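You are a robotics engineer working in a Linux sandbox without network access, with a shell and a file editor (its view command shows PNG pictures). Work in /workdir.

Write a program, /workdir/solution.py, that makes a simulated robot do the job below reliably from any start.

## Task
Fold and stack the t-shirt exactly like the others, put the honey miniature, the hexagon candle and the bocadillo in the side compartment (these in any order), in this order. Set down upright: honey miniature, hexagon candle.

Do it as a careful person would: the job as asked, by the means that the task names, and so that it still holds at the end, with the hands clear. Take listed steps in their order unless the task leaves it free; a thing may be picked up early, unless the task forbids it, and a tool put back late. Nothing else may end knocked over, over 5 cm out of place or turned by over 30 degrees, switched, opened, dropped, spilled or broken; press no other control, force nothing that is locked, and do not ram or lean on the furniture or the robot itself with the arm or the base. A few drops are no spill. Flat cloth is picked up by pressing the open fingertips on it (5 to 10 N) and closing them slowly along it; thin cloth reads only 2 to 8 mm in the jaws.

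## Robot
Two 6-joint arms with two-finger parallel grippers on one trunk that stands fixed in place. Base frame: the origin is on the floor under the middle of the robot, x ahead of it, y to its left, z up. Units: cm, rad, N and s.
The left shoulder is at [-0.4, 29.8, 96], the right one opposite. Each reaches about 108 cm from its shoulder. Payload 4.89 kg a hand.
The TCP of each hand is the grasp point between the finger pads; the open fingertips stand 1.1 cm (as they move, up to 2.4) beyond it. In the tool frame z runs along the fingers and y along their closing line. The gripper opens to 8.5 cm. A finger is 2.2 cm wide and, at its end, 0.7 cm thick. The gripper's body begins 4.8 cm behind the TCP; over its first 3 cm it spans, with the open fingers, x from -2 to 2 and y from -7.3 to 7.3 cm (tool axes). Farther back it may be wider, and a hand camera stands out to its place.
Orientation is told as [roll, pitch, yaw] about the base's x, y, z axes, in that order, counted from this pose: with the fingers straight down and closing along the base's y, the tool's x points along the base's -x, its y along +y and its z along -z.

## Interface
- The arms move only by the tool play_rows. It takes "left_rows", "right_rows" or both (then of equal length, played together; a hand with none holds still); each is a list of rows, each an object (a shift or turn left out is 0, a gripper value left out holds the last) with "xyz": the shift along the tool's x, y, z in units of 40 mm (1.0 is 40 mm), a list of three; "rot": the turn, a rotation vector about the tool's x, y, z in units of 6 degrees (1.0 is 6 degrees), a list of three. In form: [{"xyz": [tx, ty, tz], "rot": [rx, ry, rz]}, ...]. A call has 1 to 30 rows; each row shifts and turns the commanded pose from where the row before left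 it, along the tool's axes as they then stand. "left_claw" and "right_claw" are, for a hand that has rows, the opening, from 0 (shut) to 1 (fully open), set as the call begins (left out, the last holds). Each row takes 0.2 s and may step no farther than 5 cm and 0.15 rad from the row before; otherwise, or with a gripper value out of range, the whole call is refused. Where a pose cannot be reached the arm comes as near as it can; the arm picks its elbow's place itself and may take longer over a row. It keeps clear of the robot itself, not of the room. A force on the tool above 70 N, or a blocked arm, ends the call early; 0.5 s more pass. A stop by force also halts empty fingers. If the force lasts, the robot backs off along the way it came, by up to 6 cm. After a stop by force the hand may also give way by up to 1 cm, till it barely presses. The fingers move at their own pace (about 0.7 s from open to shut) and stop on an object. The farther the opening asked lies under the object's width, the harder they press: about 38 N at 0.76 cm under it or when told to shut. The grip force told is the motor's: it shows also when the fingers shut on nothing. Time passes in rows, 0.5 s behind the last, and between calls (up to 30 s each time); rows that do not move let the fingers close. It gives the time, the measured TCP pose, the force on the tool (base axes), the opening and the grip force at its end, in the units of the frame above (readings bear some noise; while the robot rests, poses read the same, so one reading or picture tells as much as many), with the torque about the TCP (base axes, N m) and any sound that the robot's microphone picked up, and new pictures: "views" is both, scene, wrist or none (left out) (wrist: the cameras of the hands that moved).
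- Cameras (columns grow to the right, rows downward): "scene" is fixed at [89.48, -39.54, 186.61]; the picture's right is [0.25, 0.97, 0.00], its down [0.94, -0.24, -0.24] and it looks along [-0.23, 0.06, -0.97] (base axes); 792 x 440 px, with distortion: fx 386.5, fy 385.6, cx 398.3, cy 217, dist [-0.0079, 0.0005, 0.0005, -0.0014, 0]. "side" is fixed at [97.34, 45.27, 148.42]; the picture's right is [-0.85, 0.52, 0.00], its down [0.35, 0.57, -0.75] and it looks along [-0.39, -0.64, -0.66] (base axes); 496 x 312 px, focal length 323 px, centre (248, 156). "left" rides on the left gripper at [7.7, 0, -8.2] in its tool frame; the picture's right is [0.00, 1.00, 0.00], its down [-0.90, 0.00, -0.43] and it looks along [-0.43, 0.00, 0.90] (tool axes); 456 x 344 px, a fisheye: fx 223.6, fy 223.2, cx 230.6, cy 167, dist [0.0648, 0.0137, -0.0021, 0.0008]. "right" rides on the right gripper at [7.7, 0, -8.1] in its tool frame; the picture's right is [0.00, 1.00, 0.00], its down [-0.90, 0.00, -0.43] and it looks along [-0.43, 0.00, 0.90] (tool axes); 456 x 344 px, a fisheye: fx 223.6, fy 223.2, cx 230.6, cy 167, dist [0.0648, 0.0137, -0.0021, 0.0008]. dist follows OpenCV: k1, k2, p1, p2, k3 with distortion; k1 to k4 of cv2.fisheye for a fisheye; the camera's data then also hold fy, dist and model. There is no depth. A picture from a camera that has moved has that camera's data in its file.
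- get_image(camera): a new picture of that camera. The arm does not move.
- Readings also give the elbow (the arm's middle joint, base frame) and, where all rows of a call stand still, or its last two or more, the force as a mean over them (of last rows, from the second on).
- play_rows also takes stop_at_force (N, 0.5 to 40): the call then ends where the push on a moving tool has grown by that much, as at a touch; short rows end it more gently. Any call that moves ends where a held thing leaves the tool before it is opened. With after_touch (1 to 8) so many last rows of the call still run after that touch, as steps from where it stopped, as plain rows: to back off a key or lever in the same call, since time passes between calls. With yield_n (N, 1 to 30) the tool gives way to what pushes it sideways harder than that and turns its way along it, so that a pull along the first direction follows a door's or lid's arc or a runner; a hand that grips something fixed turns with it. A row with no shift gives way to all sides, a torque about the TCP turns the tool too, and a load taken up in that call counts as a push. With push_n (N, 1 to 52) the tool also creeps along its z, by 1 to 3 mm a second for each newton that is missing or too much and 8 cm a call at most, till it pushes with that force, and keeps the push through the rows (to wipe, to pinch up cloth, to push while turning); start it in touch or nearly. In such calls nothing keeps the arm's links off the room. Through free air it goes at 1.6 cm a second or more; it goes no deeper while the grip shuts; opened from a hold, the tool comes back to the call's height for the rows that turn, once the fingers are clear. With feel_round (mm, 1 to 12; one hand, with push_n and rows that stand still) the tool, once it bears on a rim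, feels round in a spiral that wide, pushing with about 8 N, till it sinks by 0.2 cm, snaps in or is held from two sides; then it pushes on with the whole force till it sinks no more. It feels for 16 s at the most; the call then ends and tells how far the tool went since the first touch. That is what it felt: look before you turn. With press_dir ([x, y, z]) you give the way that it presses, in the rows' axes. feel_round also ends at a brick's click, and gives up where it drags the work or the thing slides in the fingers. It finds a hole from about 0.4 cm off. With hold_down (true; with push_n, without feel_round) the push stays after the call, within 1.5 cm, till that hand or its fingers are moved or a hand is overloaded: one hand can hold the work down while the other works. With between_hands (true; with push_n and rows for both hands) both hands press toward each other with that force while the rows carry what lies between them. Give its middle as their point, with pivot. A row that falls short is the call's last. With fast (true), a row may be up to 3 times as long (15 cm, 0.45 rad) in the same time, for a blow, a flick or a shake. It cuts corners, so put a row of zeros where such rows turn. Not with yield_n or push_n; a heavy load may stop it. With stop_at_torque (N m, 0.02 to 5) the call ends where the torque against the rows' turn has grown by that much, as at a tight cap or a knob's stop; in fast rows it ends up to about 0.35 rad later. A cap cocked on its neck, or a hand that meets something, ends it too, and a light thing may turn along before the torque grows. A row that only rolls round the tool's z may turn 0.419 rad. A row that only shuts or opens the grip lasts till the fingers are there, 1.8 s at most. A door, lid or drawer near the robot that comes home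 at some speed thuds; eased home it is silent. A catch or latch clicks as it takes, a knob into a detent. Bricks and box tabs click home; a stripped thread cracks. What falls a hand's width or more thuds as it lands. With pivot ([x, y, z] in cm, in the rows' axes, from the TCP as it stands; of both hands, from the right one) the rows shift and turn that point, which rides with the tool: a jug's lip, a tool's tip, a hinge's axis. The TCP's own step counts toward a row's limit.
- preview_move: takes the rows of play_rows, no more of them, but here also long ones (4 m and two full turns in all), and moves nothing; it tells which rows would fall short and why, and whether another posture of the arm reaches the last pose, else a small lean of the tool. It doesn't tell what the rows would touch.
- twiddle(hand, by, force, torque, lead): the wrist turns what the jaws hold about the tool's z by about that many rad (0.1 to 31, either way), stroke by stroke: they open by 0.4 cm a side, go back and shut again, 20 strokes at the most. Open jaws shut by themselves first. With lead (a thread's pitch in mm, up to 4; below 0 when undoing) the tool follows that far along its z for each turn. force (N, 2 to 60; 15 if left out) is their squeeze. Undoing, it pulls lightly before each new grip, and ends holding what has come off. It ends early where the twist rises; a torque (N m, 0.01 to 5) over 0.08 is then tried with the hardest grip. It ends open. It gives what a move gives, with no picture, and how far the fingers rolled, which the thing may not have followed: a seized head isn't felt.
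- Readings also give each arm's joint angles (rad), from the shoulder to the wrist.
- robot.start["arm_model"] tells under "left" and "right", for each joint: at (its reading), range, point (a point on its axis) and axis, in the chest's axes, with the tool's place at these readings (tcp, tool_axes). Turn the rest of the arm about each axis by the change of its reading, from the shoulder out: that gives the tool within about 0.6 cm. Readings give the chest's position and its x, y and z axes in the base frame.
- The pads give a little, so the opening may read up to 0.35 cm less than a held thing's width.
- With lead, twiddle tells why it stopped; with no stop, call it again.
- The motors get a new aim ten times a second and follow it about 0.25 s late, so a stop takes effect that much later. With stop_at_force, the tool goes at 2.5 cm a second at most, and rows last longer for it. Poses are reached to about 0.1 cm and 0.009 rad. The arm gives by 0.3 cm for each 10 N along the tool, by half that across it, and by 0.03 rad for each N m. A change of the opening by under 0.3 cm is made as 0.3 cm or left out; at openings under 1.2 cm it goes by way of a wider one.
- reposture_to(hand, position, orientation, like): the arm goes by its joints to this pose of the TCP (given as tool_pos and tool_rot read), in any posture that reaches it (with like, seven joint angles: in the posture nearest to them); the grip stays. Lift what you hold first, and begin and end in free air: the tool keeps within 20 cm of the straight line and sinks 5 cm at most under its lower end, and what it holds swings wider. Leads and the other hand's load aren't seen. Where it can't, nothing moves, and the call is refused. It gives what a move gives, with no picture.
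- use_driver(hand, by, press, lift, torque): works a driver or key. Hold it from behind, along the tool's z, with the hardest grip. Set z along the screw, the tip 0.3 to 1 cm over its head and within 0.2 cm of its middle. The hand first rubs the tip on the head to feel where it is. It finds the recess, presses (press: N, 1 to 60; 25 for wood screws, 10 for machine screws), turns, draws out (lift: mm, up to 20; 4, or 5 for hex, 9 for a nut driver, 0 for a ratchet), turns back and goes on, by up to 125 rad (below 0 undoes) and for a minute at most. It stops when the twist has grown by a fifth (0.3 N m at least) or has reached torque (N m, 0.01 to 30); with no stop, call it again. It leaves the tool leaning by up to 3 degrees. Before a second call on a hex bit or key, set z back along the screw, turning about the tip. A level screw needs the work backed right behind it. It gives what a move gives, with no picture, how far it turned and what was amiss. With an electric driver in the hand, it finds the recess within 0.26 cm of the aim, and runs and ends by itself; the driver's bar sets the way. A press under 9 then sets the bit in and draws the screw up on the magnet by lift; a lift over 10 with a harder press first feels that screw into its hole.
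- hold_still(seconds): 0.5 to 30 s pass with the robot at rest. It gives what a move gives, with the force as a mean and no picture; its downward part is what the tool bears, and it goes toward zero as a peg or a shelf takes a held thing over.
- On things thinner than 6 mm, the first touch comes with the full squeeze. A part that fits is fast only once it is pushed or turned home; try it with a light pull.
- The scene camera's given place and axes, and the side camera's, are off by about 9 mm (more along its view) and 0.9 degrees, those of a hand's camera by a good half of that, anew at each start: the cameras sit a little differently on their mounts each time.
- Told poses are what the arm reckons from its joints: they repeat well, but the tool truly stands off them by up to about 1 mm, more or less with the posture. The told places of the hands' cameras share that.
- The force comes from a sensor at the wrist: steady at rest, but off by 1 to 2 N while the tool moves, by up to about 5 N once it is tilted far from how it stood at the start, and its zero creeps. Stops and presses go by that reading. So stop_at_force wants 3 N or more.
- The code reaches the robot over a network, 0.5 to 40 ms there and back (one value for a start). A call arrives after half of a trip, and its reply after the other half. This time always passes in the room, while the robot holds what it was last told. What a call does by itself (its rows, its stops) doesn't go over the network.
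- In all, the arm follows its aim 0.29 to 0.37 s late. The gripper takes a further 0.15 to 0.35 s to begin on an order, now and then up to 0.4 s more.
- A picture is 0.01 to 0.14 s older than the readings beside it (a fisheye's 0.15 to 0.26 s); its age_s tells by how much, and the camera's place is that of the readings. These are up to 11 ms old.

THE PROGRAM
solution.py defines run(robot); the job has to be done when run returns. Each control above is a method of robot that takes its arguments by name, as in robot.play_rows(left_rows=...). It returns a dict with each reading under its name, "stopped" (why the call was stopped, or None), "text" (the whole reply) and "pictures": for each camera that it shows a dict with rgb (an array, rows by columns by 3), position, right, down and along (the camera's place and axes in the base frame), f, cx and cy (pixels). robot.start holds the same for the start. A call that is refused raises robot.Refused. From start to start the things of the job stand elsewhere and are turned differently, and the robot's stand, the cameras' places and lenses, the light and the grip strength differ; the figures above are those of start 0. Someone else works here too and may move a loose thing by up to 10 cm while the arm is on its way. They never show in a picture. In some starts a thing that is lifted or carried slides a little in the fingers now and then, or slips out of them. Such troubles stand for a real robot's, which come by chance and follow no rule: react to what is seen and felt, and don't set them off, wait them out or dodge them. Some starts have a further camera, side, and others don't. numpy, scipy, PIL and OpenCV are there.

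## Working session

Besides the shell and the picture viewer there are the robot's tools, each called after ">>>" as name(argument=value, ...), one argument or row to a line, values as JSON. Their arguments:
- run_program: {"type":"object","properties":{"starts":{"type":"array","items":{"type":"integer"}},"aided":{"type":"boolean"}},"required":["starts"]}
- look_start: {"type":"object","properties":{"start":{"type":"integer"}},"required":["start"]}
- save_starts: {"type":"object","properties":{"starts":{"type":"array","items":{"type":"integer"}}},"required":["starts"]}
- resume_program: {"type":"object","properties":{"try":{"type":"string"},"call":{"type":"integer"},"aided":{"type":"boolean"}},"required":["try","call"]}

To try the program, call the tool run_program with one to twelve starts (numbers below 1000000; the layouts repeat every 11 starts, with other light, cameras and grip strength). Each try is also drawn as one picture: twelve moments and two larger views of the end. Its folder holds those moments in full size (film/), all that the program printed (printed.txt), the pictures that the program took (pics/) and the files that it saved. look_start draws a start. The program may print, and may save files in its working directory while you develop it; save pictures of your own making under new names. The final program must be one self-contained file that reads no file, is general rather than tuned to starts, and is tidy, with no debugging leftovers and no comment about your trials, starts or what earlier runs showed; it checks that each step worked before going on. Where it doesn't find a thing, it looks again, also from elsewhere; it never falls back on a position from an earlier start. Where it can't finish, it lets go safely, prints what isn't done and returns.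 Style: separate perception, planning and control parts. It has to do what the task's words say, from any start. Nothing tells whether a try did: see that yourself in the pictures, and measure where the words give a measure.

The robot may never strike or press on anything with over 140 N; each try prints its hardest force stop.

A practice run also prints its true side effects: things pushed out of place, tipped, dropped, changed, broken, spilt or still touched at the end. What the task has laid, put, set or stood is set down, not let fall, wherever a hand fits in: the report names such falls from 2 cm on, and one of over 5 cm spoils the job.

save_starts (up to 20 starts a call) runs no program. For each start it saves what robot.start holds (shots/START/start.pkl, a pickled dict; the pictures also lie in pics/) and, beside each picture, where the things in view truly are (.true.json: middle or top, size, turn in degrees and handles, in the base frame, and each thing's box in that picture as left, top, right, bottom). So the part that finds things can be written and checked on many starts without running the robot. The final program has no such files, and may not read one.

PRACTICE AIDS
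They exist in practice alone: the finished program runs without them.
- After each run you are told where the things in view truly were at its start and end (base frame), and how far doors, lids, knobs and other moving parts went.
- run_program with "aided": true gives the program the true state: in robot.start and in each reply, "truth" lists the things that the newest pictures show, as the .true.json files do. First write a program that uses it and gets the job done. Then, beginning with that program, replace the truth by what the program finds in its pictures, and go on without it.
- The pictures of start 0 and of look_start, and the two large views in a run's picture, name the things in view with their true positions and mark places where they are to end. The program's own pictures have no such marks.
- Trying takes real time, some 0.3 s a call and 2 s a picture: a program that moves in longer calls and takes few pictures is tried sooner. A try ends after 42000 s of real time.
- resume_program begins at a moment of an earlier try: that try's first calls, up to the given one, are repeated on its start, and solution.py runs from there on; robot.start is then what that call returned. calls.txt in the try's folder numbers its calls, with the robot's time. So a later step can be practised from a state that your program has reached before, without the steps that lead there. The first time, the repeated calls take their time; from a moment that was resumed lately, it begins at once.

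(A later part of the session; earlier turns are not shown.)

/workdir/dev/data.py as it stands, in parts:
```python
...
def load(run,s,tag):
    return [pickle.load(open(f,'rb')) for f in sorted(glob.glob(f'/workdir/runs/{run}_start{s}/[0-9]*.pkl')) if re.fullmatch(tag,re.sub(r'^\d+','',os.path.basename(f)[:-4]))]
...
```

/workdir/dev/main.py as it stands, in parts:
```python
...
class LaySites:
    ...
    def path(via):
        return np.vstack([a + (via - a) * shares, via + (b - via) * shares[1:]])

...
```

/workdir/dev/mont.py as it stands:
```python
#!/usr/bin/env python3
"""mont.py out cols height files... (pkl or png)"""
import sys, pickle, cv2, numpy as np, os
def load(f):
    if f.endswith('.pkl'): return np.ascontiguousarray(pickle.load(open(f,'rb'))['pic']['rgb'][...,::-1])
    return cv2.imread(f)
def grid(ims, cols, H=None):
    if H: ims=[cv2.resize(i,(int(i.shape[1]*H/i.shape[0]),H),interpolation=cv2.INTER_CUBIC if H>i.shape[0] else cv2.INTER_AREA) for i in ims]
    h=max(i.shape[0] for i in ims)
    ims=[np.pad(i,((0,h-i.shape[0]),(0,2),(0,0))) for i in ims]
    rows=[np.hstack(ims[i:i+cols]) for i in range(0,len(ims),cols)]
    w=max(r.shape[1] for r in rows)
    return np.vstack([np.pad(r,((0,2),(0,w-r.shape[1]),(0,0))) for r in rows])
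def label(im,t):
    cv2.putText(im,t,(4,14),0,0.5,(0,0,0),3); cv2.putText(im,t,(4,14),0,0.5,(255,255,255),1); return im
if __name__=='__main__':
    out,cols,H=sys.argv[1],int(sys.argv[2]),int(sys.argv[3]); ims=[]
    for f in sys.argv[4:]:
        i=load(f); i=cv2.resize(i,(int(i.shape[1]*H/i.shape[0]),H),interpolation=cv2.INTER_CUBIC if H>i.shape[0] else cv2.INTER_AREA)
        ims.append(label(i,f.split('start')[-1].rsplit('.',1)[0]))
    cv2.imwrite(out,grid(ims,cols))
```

View /workdir/runs/024_start2103/film.png

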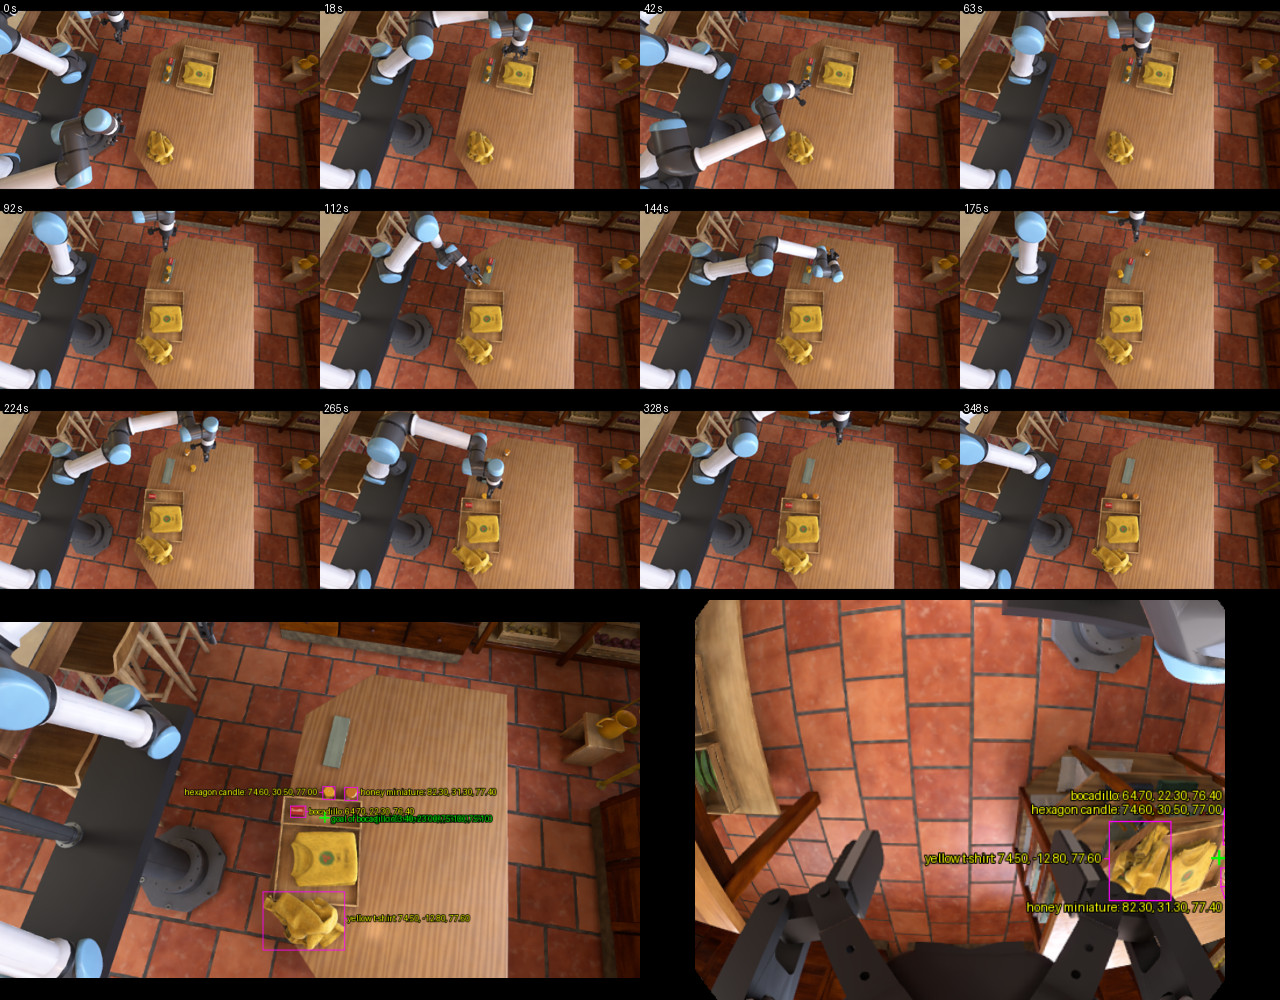

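```bash
cd /workdir/dev; cat > t66.py <<'EOF'
from data import *
import sys
for s in sys.argv[2:]:
    last={}
    for f in sorted(glob.glob(f'/workdir/runs/{sys.argv[1]}_start{s}/[0-9]*.pkl')):
        d=pickle.load(open(f,'rb'))
        for t in d['truth'] or []:
            if t['name'] in ('gift hamper','gift board','hexagon candle'):
                v=np.r_[t['centre'],t['yaw']/10,t['tilt']/5]
                if t['name'] not in last or np.abs(v-last[t['name']]).max()>0.35: print(s,os.path.basename(f)[:-4],round(d['state']['clock']),t['name'],t['centre'],t['yaw'],t['tilt']); last[t['name']]=v
EOF
python t66.py 024 2103 2114; sed -E 's/stopped in row.*(L\[)/\1/; s/R\[.*//; s/ +/ /g' ../runs/024_start2103/log.txt | sed -n '/#126/,$p' | cut -c1-140
```

```text
2103 000overlooks_scene 3 hexagon candle [74.2, 52.4, 77.8] 86.0 0
2103 004measure_pile_left 7 gift board [74.2, 52.9, 74.9] 86.0 0
2103 004measure_pile_left 7 gift hamper [96.7, 57.3, 76.3] 86.0 0
2103 023bring_left 85 gift hamper [76.0, 17.5, 76.3] 96.0 0
2103 035pack_left 172 hexagon candle [68.5, 48.2, 76.7] 8.0 100
2103 040inspect_left 203 hexagon candle [92.3, 57.0, 77.0] 60.0 0
2103 043pack_left 239 hexagon candle [92.3, 50.8, 77.0] 66.0 0
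2103 048inspect_left 264 hexagon candle [74.6, 30.5, 77.0] 68.0 0
2103 048inspect_left 264 gift hamper [74.8, 10.5, 76.3] 96.0 0
2114 000overlooks_scene 3 hexagon candle [74.2, 52.4, 77.8] 86.0 0
2114 004measure_pile_left 7 gift board [74.2, 52.9, 74.9] 86.0 0
2114 004measure_pile_left 7 gift hamper [96.7, 57.3, 76.3] 86.0 0
2114 023bring_left 88 gift hamper [76.2, 17.6, 76.3] 97.0 0
2114 039pack_left 163 gift hamper [76.4, 17.2, 76.3] 97.0 0
2114 050pack_left 239 hexagon candle [65.1, 41.8, 76.3] 63.0 90
2114 055inspect_left 273 hexagon candle [91.9, 55.9, 77.0] 68.0 0
2114 058inspect_left 312 hexagon candle [74.5, 30.2, 77.6] 67.0 0
2114 059bring_left 334 hexagon candle [96.9, 70.4, 77.6] 56.0 0
2114 059bring_left 334 gift hamper [96.9, 57.2, 76.3] 87.0 0
#126 [203s r609] fit_gift (bocad [74.52 60.41] 1.52 0.82) cpu0.1
#126 [203s r609] > _carry
#129 [212s r627] grasp L[74.49 60.38 78.04] F[ 0.6 -1.2 1.1] w3.4 
#131 [218s r643] touch touch_down L[65.91 29.45 77.84] F[ 1.2 -0.8 -0.1] w3.4 
#133 [220s r648] < _carry None L[65.89 29.44 89.88] F[ 1.2 -0.7 -0.1] w4.91 
#135 [222s r652] fit_gift (bocad [65.78 29.49] 0.116 0.817) cpu0.1
#137 [224s r658] fit_gift (hexag [91.9 57.08] -0.0289 0.99) cpu0.1
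#137 [224s r658] > _carry
#140 [232s r671] grasp L[91.85 57.14 79.09] F[ 0.3 -1.2 0.9] w3.21 
#141 [233s r673] grasp L[91.85 57.14 79.1 ] F[ 0.1 -1.3 1. ] w2.8 
#142 [234s r676] grasp L[91.85 57.13 79.09] F[ 0.5 -1.6 1. ] w2.39 
#142 [234s r676] < SETBACK _carry the jaws closed on nothing L[91.85 57.13 79.09] F[ 0.5 -1.6 1. ] w2.39 
#146 [239s r687] fit_hamper (F(75.6,17.8,186.3) 0.0588) cpu0.0
#146 [239s r688] fit_hamper (F(75.6,17.8,186.3) 0.0588) cpu1.1
#152 [247s r706] spot_gifts ((1 [91.9 51.38]) (1 [86.15 69.73])) cpu0.1
#154 [249s r711] fit_gift (hexag [91.87 50.96] 0.0578 0.974) cpu0.1
#154 [249s r711] > _carry
#157 [257s r728] grasp L[91.79 51.04 79.11] F[ 0.6 -0.9 0.3] w3.64 
#159 [260s r764] touch touch_down L[74.19 30.39 80.31] F[ 0.3 -0.4 1. ] w3.64 
#161 [263s r768] < _carry None L[74.17 30.4 92.27] F[ 0.7 -0.5 -0.5] w5.17 
#163 [264s r773] fit_gift (hexag [74.23 30.63] 0.101 0.925) cpu0.1
#165 [267s r777] fit_gift (hexag [86.01 69.81] -0.462 0.941) cpu0.1
#165 [267s r777] > _carry
#168 [275s r788] grasp L[86. 69.82 79.19] F[ 0.5 -1.5 0.5] w4.12 
#170 [279s r819] touch touch_down L[82.49 31.26 80.22] F[0.5 0.4 0.8] w4.12 
#172 [282s r826] < _carry None L[82.54 31.2 92.18] F[ 1.1 -0.6 -0.5] w5.64 
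#174 [283s r829] fit_gift (hexag [82.28 31.49] -0.332 0.894) cpu0.1
#174 [283s r829] > _slide
#180 [292s r845] slide L[69.9 34.91 78.7 ] F[ 0.8 -0.8 -0.4] w0.0 
#182 [295s r850] < _slide None L[69.91 34.8 90.75] F[ 0.8 -1. -0.1] w2.39 
#184 [297s r856] fit_hamper (F(92.6,49.1,177.7) 0.0158) cpu1.3
#184 [297s r856] > _slide
#190 [308s r874] slide L[89.7 66.79 78.82] F[ 0.3 -1.3 -0.1] w0.0 
#192 [310s r879] < _slide None L[89.75 66.8 90.77] F[ 0.9 -0.4 -0.7] w2.39 
#194 [312s r886] fit_hamper (F(86.3,66.2,176.7) 0.0166) cpu1.2
#194 [312s r886] > _slide
#200 [323s r901] slide L[83.77 83.98 78.91] F[ 0.8 -1.3 0. ] w0.0 
#202 [326s r905] < _slide None L[83.81 83.92 90.89] F[ 0.9 -0.2 -0.8] w2.39 
#204 [328s r911] fit_hamper (F(86.3,66.3,176.7) 0.0172) cpu1.2
#204 [328s r911] > _slide
#210 [339s r925] slide L[83.79 84.14 78.85] F[ 0.7 -1. -0.1] w0.0 
#212 [342s r929] < _slide None L[83.83 84.05 90.83] F[ 0.7 -0.6 -0.6] w2.39 
#214 [344s r935] fit_hamper (F(95.5,65.9,177.5) 0.0166) cpu1.2
#217 [348s r942] end
```

```bash
cd /workdir; wc -l dev/src/*.py; cat solution.py
```

```text
   88 dev/src/10_head.py
  120 dev/src/20_geometry.py
  103 dev/src/30_camera.py
  149 dev/src/40_layout.py
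   91 dev/src/50_shirt_eyes.py
   72 dev/src/55_gift_eyes.py
  315 dev/src/60_planning.py
  148 dev/src/70_control.py
  166 dev/src/80_scene.py
  304 dev/src/85_shirt.py
  139 dev/src/90_gifts.py
 1695 total
import sys, os, re
sys.path.insert(0, '/workdir/dev')
def run(robot):
    import harness
    m = re.search(r'start(\d+)', os.getcwd())
    harness.run(robot, int(m.group(1)) if m else 0)
```

```bash
cd /workdir/dev; cat src/10_head.py src/20_geometry.py src/30_camera.py src/40_layout.py
```

```text
"""Fold a t-shirt onto its pile in a gift hamper, then put three gifts into the hamper's side compartment.

The shirt is hung from a sleeve, stretched along its diagonal and dragged out flat, which lays the
shoulders bare. Held by the shoulders it is laid double on the pile, then lifted along one side line
and laid down again so that both sides fold under. The gifts follow one by one.

Parts: geometry, perception, planning, control, and the job itself. Units: cm, rad, N.
A pose is [x, y, z, yaw, lean_x, lean_y] of the shut fingertips; the lean is the way they point.
"""
from collections import namedtuple
from itertools import product

import cv2
import numpy as np
from scipy import ndimage
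from scipy.optimize import least_squares
from scipy.spatial.transform import Rotation

HANDS = ("left", "right")
OTHER = {"left": "right", "right": "left"}
SIDE = {"left": 1, "right": -1}
ARM_BASE = {"left": np.array([6.0, 42.0, 96.0]), "right": np.array([6.0, -42.0, 96.0])}
FINGERS_DOWN = np.diag([-1.0, 1.0, -1.0])
TIP = 2.45                                  # shut fingertips beyond the TCP
OPEN = 8.5
CAMERA_MOUNT = np.array([7.7, 0.0, -8.15])  # in the tool frame
UP = np.array([0.0, 0.0, 1.0, 0.0, 0.0, 0.0])

TABLE_Z = 74.5
RIM_Z = TABLE_Z + 3.6
HAMPER_FLOOR_Z = TABLE_Z + 0.6
BOARD_Z = TABLE_Z + 0.8
HAMPER_SIZE = (36.0, 28.0)
DIVIDER_X = 7.9                             # from the hamper's middle toward the side compartment
COMPARTMENT_X = 12.7
PILE_HALF = (9.45, 11.3)
LOGO_DEPTH = 0.5                            # a folded shirt's top sags this far below its edges
LOGO_AT = np.array([-0.2, -0.85])           # the chest print, from the middle of a folded shirt
NECK_Y = 44.0                               # shirt frame: the hem lies at y = 0
CHEST_Y = 32.0
GOOD_COLLAR = 0.45                          # mean misfit of a shoulder line that lies flat
SHOULDER_X = 14.5
SHOULDER_JAWS = 3.4
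SHOULDER_BITE = 2.2                         # how far in from the shoulder line the inner finger comes down
DIAGONAL = {"right": np.array([-22.6, 34.1]), "left": np.array([15.4, 3.1])}    # a sleeve's tip and the far hem corner
HANG_SKEW = 0.588                           # how far askew the shirt hangs from its diagonal
CATCH_Z = 105.5                             # where the hanging shirt's lowest point is seen and caught best
LAY_RUN = 29.0                              # how far the hands travel as they lay it out
LAY_DRIFT = (0.5, -3.2, 0.0)                # the shift and turn by which they drag it along
FIRM_CLOTH = 0.13                           # jaw openings: a firm pinch of cloth, and more than cloth can be
THICKEST_CLOTH = 1.6


def regular_polygon(radius, corners):
    angles = np.arange(corners) * 2 * np.pi / corners
    return radius * np.c_[np.cos(angles), np.sin(angles)]


# A gift's outline is that of its top; the jaws close along its y, where it is `width` wide.
# Its sign tells yellow (+1) from red (-1); its favour makes up for corners that blur in a picture.
GiftKind = namedtuple("GiftKind", "name sign outline symmetry width height favour")
GIFT_KINDS = (
    GiftKind("honey miniature", 1, regular_polygon(1.95, 36), 0.0, 4.2, 5.7, 0.0),
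    GiftKind("hexagon candle", 1, regular_polygon(2.08, 6), np.pi / 3, 3.6, 5.0, 0.08),
    GiftKind("bocadillo", -1, np.array([(-2.5, -1.7), (2.5, -1.7), (2.5, 1.7), (-2.5, 1.7)]), np.pi, 3.4, 2.6, 0.0),
)
FALLEN = GiftKind("fallen gift", 1, np.array([(-2.6, -2.1), (2.6, -2.1), (2.6, 2.1), (-2.6, 2.1)]), np.pi, 3.6, 1.7, 0.1)
Gift = namedtuple("Gift", "kind place angle score")
Spot = namedtuple("Spot", "sign place")
Footprint = namedtuple("Footprint", "middle outline")
Grip = namedtuple("Grip", "place inward on_sleeve")     # where to take up the loose shirt

# Longest shift and turn in a row, and over how many rows corners are rounded off.
Pace = namedtuple("Pace", "step turn smooth")
BRISK = Pace(11, 0.35, 2)
PLAIN = Pace(4.8, 0.14, 1)
SWAYLESS = Pace(7, 0.25, 5.5)
LOWERING = Pace(3.3, 0.14, 1.7)
LAYING = Pace(2.6, 0.2, 1.5)
CARRYING = Pace(4, 0.3, 2)
SLIDING = Pace(1.6, 0.04, 4)
FEELING = Pace(0.3, 0.14, 1)


class Setback(Exception):
    """A step did not work out; the job may take another run at it."""


# ======================================================================================
# Geometry
# ======================================================================================

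def unit(v):
    v = np.asarray(v, float)
    return v / max(np.linalg.norm(v), 1e-9)


def heading(angle):
    return np.array([np.cos(angle), np.sin(angle)])


def azimuth(v):
    return float(np.arctan2(v[1], v[0]))


def wrap(angle, period=2 * np.pi):
    return (angle + period / 2) % period - period / 2


def distance(a, b):
    """Distance in plan."""
    return float(np.hypot(a[0] - b[0], a[1] - b[1]))


def shift(xy, z=0.0):
    """A pure shift, to be added to a pose."""
    return np.array([xy[0], xy[1], z, 0.0, 0.0, 0.0])


def rectangle(half_x, half_y):
    return np.array([(-half_x, -half_y), (half_x, -half_y), (half_x, half_y), (-half_x, half_y)])


def along_outline(polygon, spacing):
    """Points along a closed polygon, and the outward normal at each (for a counter-clockwise one)."""
    points, normals = [], []
    for a, b in zip(polygon, np.roll(polygon, -1, 0)):
        count = max(1, int(round(np.linalg.norm(b - a) / spacing)))
        points += [a + (b - a) * (i + 0.5) / count for i in range(count)]
        normals += [unit([b[1] - a[1], a[0] - b[0]])] * count
    return np.array(points), np.array(normals)


def outside(polygon, points):
    """Signed distance of points from a convex polygon, positive outside."""
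    points = np.asarray(points, float)
    edges = np.roll(polygon, -1, 0) - polygon
    lengths = np.linalg.norm(edges, axis=1)
    tangents = edges / lengths[:, None]
    normals = np.c_[tangents[:, 1], -tangents[:, 0]]
    normals *= np.sign(((polygon - polygon.mean(0)) * normals).sum(1))[:, None]
    across = points @ normals.T - (polygon * normals).sum(1)
    along = points @ tangents.T - (polygon * tangents).sum(1)
    gap = np.hypot(across, along - np.clip(along, 0, lengths)).min(-1)
    return np.where(across.max(-1) > 0, gap, -gap)


def convex_hull(points, tolerance=0.0):
    hull = cv2.convexHull(np.asarray(points, np.float32))
    return cv2.approxPolyDP(hull, max(tolerance, 1e-3), True)[:, 0].astype(float)


class Frame:
    """A place and heading in plan. For a shirt lying face up, y runs from hem to collar."""

    def __init__(self, origin, angle):
        self.origin = np.array(origin[:2], float)
        self.angle = float(angle)
        self.x, self.y = heading(angle - np.pi / 2), heading(angle)

    def __call__(self, points):
        return self.origin + np.asarray(points, float) @ np.array([self.x, self.y])

    def local(self, points):
        return (np.asarray(points, float)[..., :2] - self.origin) @ np.array([self.x, self.y]).T

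    def moved(self, x=0.0, y=0.0, turn=0.0):
        return Frame(self((x, y)), self.angle + turn)


BASE_FRAME = Frame((0, 0), np.pi / 2)
HAMPER_BOX = rectangle(*np.array(HAMPER_SIZE) / 2)
PILE_BOX = rectangle(*PILE_HALF)


def pose(xy, z, yaw, lean=0.0, toward=None):
    return np.r_[xy[0], xy[1], z, yaw, lean * heading(yaw if toward is None else toward)]


def tool_axes(p):
    lean, yaw = (cv2.Rodrigues(np.array(v, float))[0] for v in ([p[5], -p[4], 0], [0, 0, p[3]]))
    return lean @ yaw @ FINGERS_DOWN


def tcp_of(p):
    axes = tool_axes(p)
    return p[:3] - axes[:, 2] * TIP, axes


def pose_of(position, roll_pitch_yaw, near_yaw):
    axes = Rotation.from_euler("xyz", roll_pitch_yaw).as_matrix() @ FINGERS_DOWN
    z = axes[:, 2]
    lean = unit(z[:2]) * np.arccos(np.clip(-z[2], -1, 1))
    upright = Rotation.from_rotvec([-lean[1], lean[0], 0]).as_matrix() @ axes @ FINGERS_DOWN
    return np.r_[position + z * TIP, near_yaw + wrap(azimuth(upright[:, 0]) - near_yaw), lean]


def finger_retreat(width):
    """How far the fingertips draw back as they open to this width."""
    return 1.35 * (width / OPEN) ** 2.4


def top_edge(x):
    """Height of a flat shirt's upper outline (collar, shoulder, sleeve) over its hem."""
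    return np.interp(np.abs(x), [0, 2.5, 5.1, 7, 10, 15, 20, 24.5],
                     [43.2, 43.25, NECK_Y, 42.6, 41.3, 39.1, 35.4, 31.5])


# ======================================================================================
# Perception
# ======================================================================================

class Camera:
    """One picture with its camera model. `error` is the mount's turn and shift in the camera's own axes."""

    def __init__(self, picture, error=None):
        self.picture = picture
        self.rgb = picture["rgb"]
        self.axes = np.array([picture["right"], picture["down"], picture["along"]], float)
        self.position = np.array(picture["position"], float)
        if error is not None:
            self.position = self.position + error[3:] @ self.axes
            self.axes = Rotation.from_rotvec(error[:3]).as_matrix() @ self.axes
        self.focal = np.array([picture["f"], picture.get("fy", picture["f"])], float)
        self.centre = np.array([picture["cx"], picture["cy"]], float)
        self.fisheye = picture.get("model") == "fisheye"
        self.dist = np.array(picture.get("dist", [0] * 5), float)

    def _bend(self, angle):
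        return angle * np.polyval(np.r_[self.dist[3::-1], 1], angle * angle)

    def project(self, points):
        q = (np.asarray(points, float) - self.position) @ self.axes.T
        if self.fisheye:
            radius = np.hypot(q[..., 0], q[..., 1]) + 1e-9
            flat = q[..., :2] * (self._bend(np.minimum(np.arctan2(radius, q[..., 2]), 1.6)) / radius)[..., None]
        else:
            x, y = np.moveaxis(q[..., :2] / np.maximum(q[..., 2:], 1e-3), -1, 0)
            k1, k2, p1, p2, k3 = self.dist
            r2 = np.minimum(x * x + y * y, 4)
            gain = 1 + r2 * (k1 + r2 * (k2 + r2 * k3))
            flat = np.stack([x * gain + 2 * p1 * x * y + p2 * (r2 + 2 * x * x),
                             y * gain + p1 * (r2 + 2 * y * y) + 2 * p2 * x * y], -1)
        return flat * self.focal + self.centre

    def rays(self, pixels):
        """Unit view directions through pixels of a hand's (fisheye) camera."""
        flat = (np.asarray(pixels, float) - self.centre) / self.focal
        radius = np.linalg.norm(flat, axis=-1, keepdims=True) + 1e-9
        angles = np.linspace(0, 1.6, 400)
        angle = np.interp(radius, self._bend(angles), angles)
        return np.concatenate([flat / radius * np.sin(angle), np.cos(angle)], -1) @ self.axes

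    def behind_fingers(self, points):
        """Which points the open gripper hides from the camera that rides on it."""
        right, down, along = np.moveaxis((points - self.position) @ self.axes.T, -1, 0)
        to_fingers = (CAMERA_MOUNT[0] - 1.1) / np.maximum(0.9 * down + 0.43 * along, 1e-6)
        y, z = np.abs(right * to_fingers), CAMERA_MOUNT[2] + (0.9 * along - 0.43 * down) * to_fingers
        return self.fisheye & ((z < 1.4) & (y > np.clip(3.8 + 0.3 * z, 2.7, 4)) & (y < 6.3 - z) | (z < -6))

    def colours(self):
        """Log colour: differences between its channels hardly change with light and shade."""
        return np.log(cv2.GaussianBlur(self.rgb.astype(np.float32), (0, 0), 0.7) + 12)


class PlanView:
    """A picture redrawn as a map of the level plane at height z, over a box in a frame."""

    def __init__(self, camera, frame, box, z, cell):
        self.frame, self.cell, self.corner = frame, cell, np.array([box[0], box[2]], float)
        self.grid = np.stack(np.meshgrid(np.arange(box[0], box[1], cell), np.arange(box[2], box[3], cell),
                                         indexing="ij"), -1)
        points = np.dstack([frame(self.grid), np.full(self.grid.shape[:2], z)])
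        pixels = camera.project(points).astype(np.float32)
        rows, columns = camera.rgb.shape[:2]
        self.seen = ((pixels >= 1) & (pixels <= (columns - 2, rows - 2))).all(-1) & ~camera.behind_fingers(points)
        colours = cv2.remap(camera.colours(), pixels[..., 0], pixels[..., 1], cv2.INTER_LINEAR,
                            borderMode=cv2.BORDER_REPLICATE)
        red, green, blue = np.moveaxis(colours, -1, 0)
        self.yellowness = np.where(self.seen, 2 * green - red - blue, 0)
        self.warmth = np.where(self.seen, red - blue, 0)
        self.greenness = np.where(self.seen, green - red, -0.3)
        self.brightness = (red + green) / 2

    def sample(self, field, points):
        index = np.moveaxis((np.asarray(points) - self.corner) / self.cell, -1, 0)
        return ndimage.map_coordinates(field, index, order=1, mode="nearest")

    def blur(self, field, sigma):
        return cv2.GaussianBlur(field.astype(np.float32), (0, 0), sigma / self.cell)

    def disc(self, radius):
        size = 2 * int(round(radius / self.cell)) + 1
        return cv2.getStructuringElement(cv2.MORPH_ELLIPSE, (size, size))

    def opened(self, mask, radius):
        return cv2.morphologyEx(mask.astype(np.uint8), cv2.MORPH_OPEN, self.disc(radius)) > 0

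    def closed(self, mask, radius):
        return cv2.morphologyEx(mask.astype(np.uint8), cv2.MORPH_CLOSE, self.disc(radius)) > 0

    def blobs(self, mask, least_area):
        """Connected parts of a mask, the largest first."""
        labels, count = ndimage.label(mask)
        areas = np.bincount(labels.ravel(), minlength=count + 1)[1:] * self.cell ** 2
        return [labels == i + 1 for i in np.argsort(-areas) if areas[i] >= least_area]

    def signed_distance(self, mask):
        return (ndimage.distance_transform_edt(~mask) - ndimage.distance_transform_edt(mask)) * self.cell


ROOM_BOX = (15, 155, -125, 115)
CLOTH_YELLOW = 0.4                          # yellowness: cloth about 0.7, wood 0.1, floor tiles -0.3
GLARE = np.log(235 + 12)                    # a brightness at which colours wash out


def best_placement(cost, start, spans, steps, rounds=3):
    """Grid search of cost(rows of [x, y, turn]) round a start, finer with each round."""
    best, spans, steps = np.array(start, float), np.array(spans, float), np.array(steps, float)
    for _ in range(rounds):
        ranges = [np.arange(-round(span / step), round(span / step) + 1) * step for span, step in zip(spans, steps)]
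        trials = best + np.stack(np.meshgrid(*ranges), -1).reshape(-1, 3)
        costs = cost(trials)
        best = trials[costs.argmin()]
        spans, steps = steps * (spans > 0), steps / 3
    return best, float(costs.min())


def placed(points, placements):
    """Template points under each of the placements [x, y, turn]."""
    cos, sin = np.cos(placements[:, 2:]), np.sin(placements[:, 2:])
    return np.stack([placements[:, :1] + cos * points[:, 0] - sin * points[:, 1],
                     placements[:, 1:2] + sin * points[:, 0] + cos * points[:, 1]], -1)


def cloth_mask(view):
    """Where the view shows shirt cloth; the threshold settles midway between cloth and surroundings."""
    values, level = view.yellowness[view.seen], CLOTH_YELLOW
    for _ in range(4):
        if min((values > level).sum(), (values <= level).sum()) < 20:
            break
        level = np.clip((np.median(values[values > level]) + np.percentile(values[values <= level], 70)) / 2, 0.3, 0.5)
    return ndimage.binary_fill_holes(view.yellowness > level)


def find_logo(view, cloth):
    """Middle of the round green print on the chest (in the view's frame), or None."""
    inner = ndimage.distance_transform_edt(cloth) * view.cell > 2.0
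    if not inner.any():
        return None

    def drop(field):
        return view.blur(field * cloth, 3) / np.maximum(view.blur(cloth, 3), 1e-3) - field

    darker, less_red, less_green = drop(view.brightness), drop(view.warmth), drop(view.warmth + view.greenness)
    printed = np.clip(np.minimum(darker, np.maximum(less_red, less_green)), 0, 0.25) * cloth     # a crease is darker, but not duller
    response = np.where(inner, view.blur(printed, 1.6), 0)
    if response.max() < 0.048:
        return None
    disc = np.clip(np.minimum(darker, less_green) - 0.03, 0, 0.1)
    centre = view.grid.reshape(-1, 2)[response.argmax()]
    for _ in range(4):
        weight = disc * (np.linalg.norm(view.grid - centre, axis=-1) < 3.1)
        if weight.any():
            centre = np.average(view.grid.reshape(-1, 2), 0, weight.ravel())
    return centre


def spot_pile(cameras):
    """Rough place of the pile: the most rectangular patch of cloth that has a logo in its middle."""
    found = []
    for camera in cameras:
        view = PlanView(camera, BASE_FRAME, ROOM_BOX, TABLE_Z + 4, 0.4)
        for blob in view.blobs(view.opened(ndimage.binary_fill_holes(view.yellowness > CLOTH_YELLOW), 1), 280):
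            centre, sides, _ = cv2.minAreaRect(view.grid[blob].astype(np.float32))
            misfit = np.abs(np.sort(sides) - 2 * np.array(PILE_HALF)).sum()
            gaps = 1 - blob.sum() * view.cell ** 2 / np.prod(sides)
            logo = find_logo(view, blob) if misfit < 9 and gaps < 0.25 else None
            if logo is not None and distance(logo, centre) < 4.5:
                found.append((misfit + 30 * gaps, tuple(logo)))
    return np.array(min(found)[1]) if found else None


def logo_point(camera, near, z):
    """Where a picture shows the logo of the cloth near a place, taken to lie at height z; or None."""
    view = PlanView(camera, Frame(near, np.pi / 2), (-12, 12, -12, 12), z, 0.15)
    centre = find_logo(view, ndimage.binary_fill_holes(view.yellowness > CLOTH_YELLOW))
    return None if centre is None else np.r_[view.frame(centre), z]


def calibrate(pictures, near, spread):
    """Mount error of a hand's camera, and the place of the pile's logo (known within `spread`), from pictures of it."""
    sightings = []
    for picture in pictures:
        camera = Camera(picture)
        point = logo_point(camera, near, near[2])
        if point is not None:
            sightings.append((picture, camera.project(point)))
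    if len(sightings) < 4:
        return None

    def residuals(x):
        misses = [(Camera(picture, x[:6]).project(x[6:]) - pixel) / 0.4 for picture, pixel in sightings]
        return np.concatenate(misses + [x[:3] / 0.007, x[3:6] / 0.4, (x[6:] - near) / spread])

    fit = least_squares(residuals, np.r_[np.zeros(6), near], loss="soft_l1", f_scale=2, x_scale=[0.01] * 3 + [1] * 6)
    return fit.x[:6], fit.x[6:]


def folded_outline():
    right = [(7.6, -10.7), (8.5, -9.6), (9.25, 8.6), (5.1, 11.0), (2.5, 10.2)]
    return np.array(right + [(-x, y) for x, y in right[::-1]])


def fit_pile(camera, logo):
    """Frame of the pile's top shirt, whose logo is known in space; and the misfit of its outline."""
    view = PlanView(camera, Frame(logo, np.pi / 2), (-20, 20, -20, 20), logo[2] - 0.4, 0.2)
    gap = view.signed_distance(view.opened(cloth_mask(view), 0.6))
    outline = along_outline(folded_outline(), 0.8)[0] - LOGO_AT

    def cost(placements):
        return np.minimum(np.abs(view.sample(gap, placed(outline, placements))), 1.5).mean(1)

    turn = best_placement(cost, (0, 0, 0), (0, 0, np.pi), (1, 1, 0.03), 1)[0]
    best, misfit = best_placement(cost, turn, (0.4, 0.4, 0.06), (0.2, 0.2, 0.02))
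    return Frame(logo, np.pi / 2 + best[2]).moved(*-LOGO_AT), misfit


def fit_hamper(camera, guesses, reach=3.0, turn=0.12):
    """Frame of the hamper (x toward the side compartment) by its light rim and divider; and their contrast."""
    half_x, half_y = np.array(HAMPER_SIZE) / 2 - 0.4
    across = np.arange(-half_y + 1, half_y, 0.7)
    rim = np.vstack([along_outline(rectangle(half_x, half_y), 0.7)[0], np.c_[np.full_like(across, DIVIDER_X), across]])
    fits = []
    for guess in guesses:
        extent = 24 + reach
        view = PlanView(camera, guess, (-extent, extent, -extent, extent), RIM_Z, 0.15)
        ridge = np.clip(view.blur(view.brightness, 0.25) - view.blur(view.brightness, 0.8), -0.08, 0.08) * view.seen
        best, cost = best_placement(lambda p: -view.sample(ridge, placed(rim, p)).mean(1),
                                    (0, 0, 0), (reach, reach, turn), (0.45, 0.45, 0.03))
        fits.append((guess.moved(*best), -cost))
    return max(fits, key=lambda fit: fit[1])


def find_table(cameras, inside):
    """Outline of the table top: wood in some picture, and in none a gap through which the floor shows."""
    wood = floor = False
    for camera in cameras:
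        view = PlanView(camera, BASE_FRAME, ROOM_BOX, TABLE_Z, 0.7)
        steep = np.linalg.norm(view.grid - camera.position[:2], axis=-1) < 1.7 * (camera.position[2] - TABLE_Z)
        telling = steep & (view.warmth > 0.4)
        wood = wood | telling & (view.yellowness > -0.04)
        floor = floor | view.opened(telling & (view.yellowness < -0.15), 0.7)
    top = ndimage.binary_fill_holes(wood & ~view.closed(floor, 2))
    for blob in view.blobs(view.opened(top, 5), 1500):
        if view.sample(blob.astype(float), np.array([inside[:2]]))[0] > 0.5:
            return convex_hull(view.grid[blob], 1.0)
    return None
```

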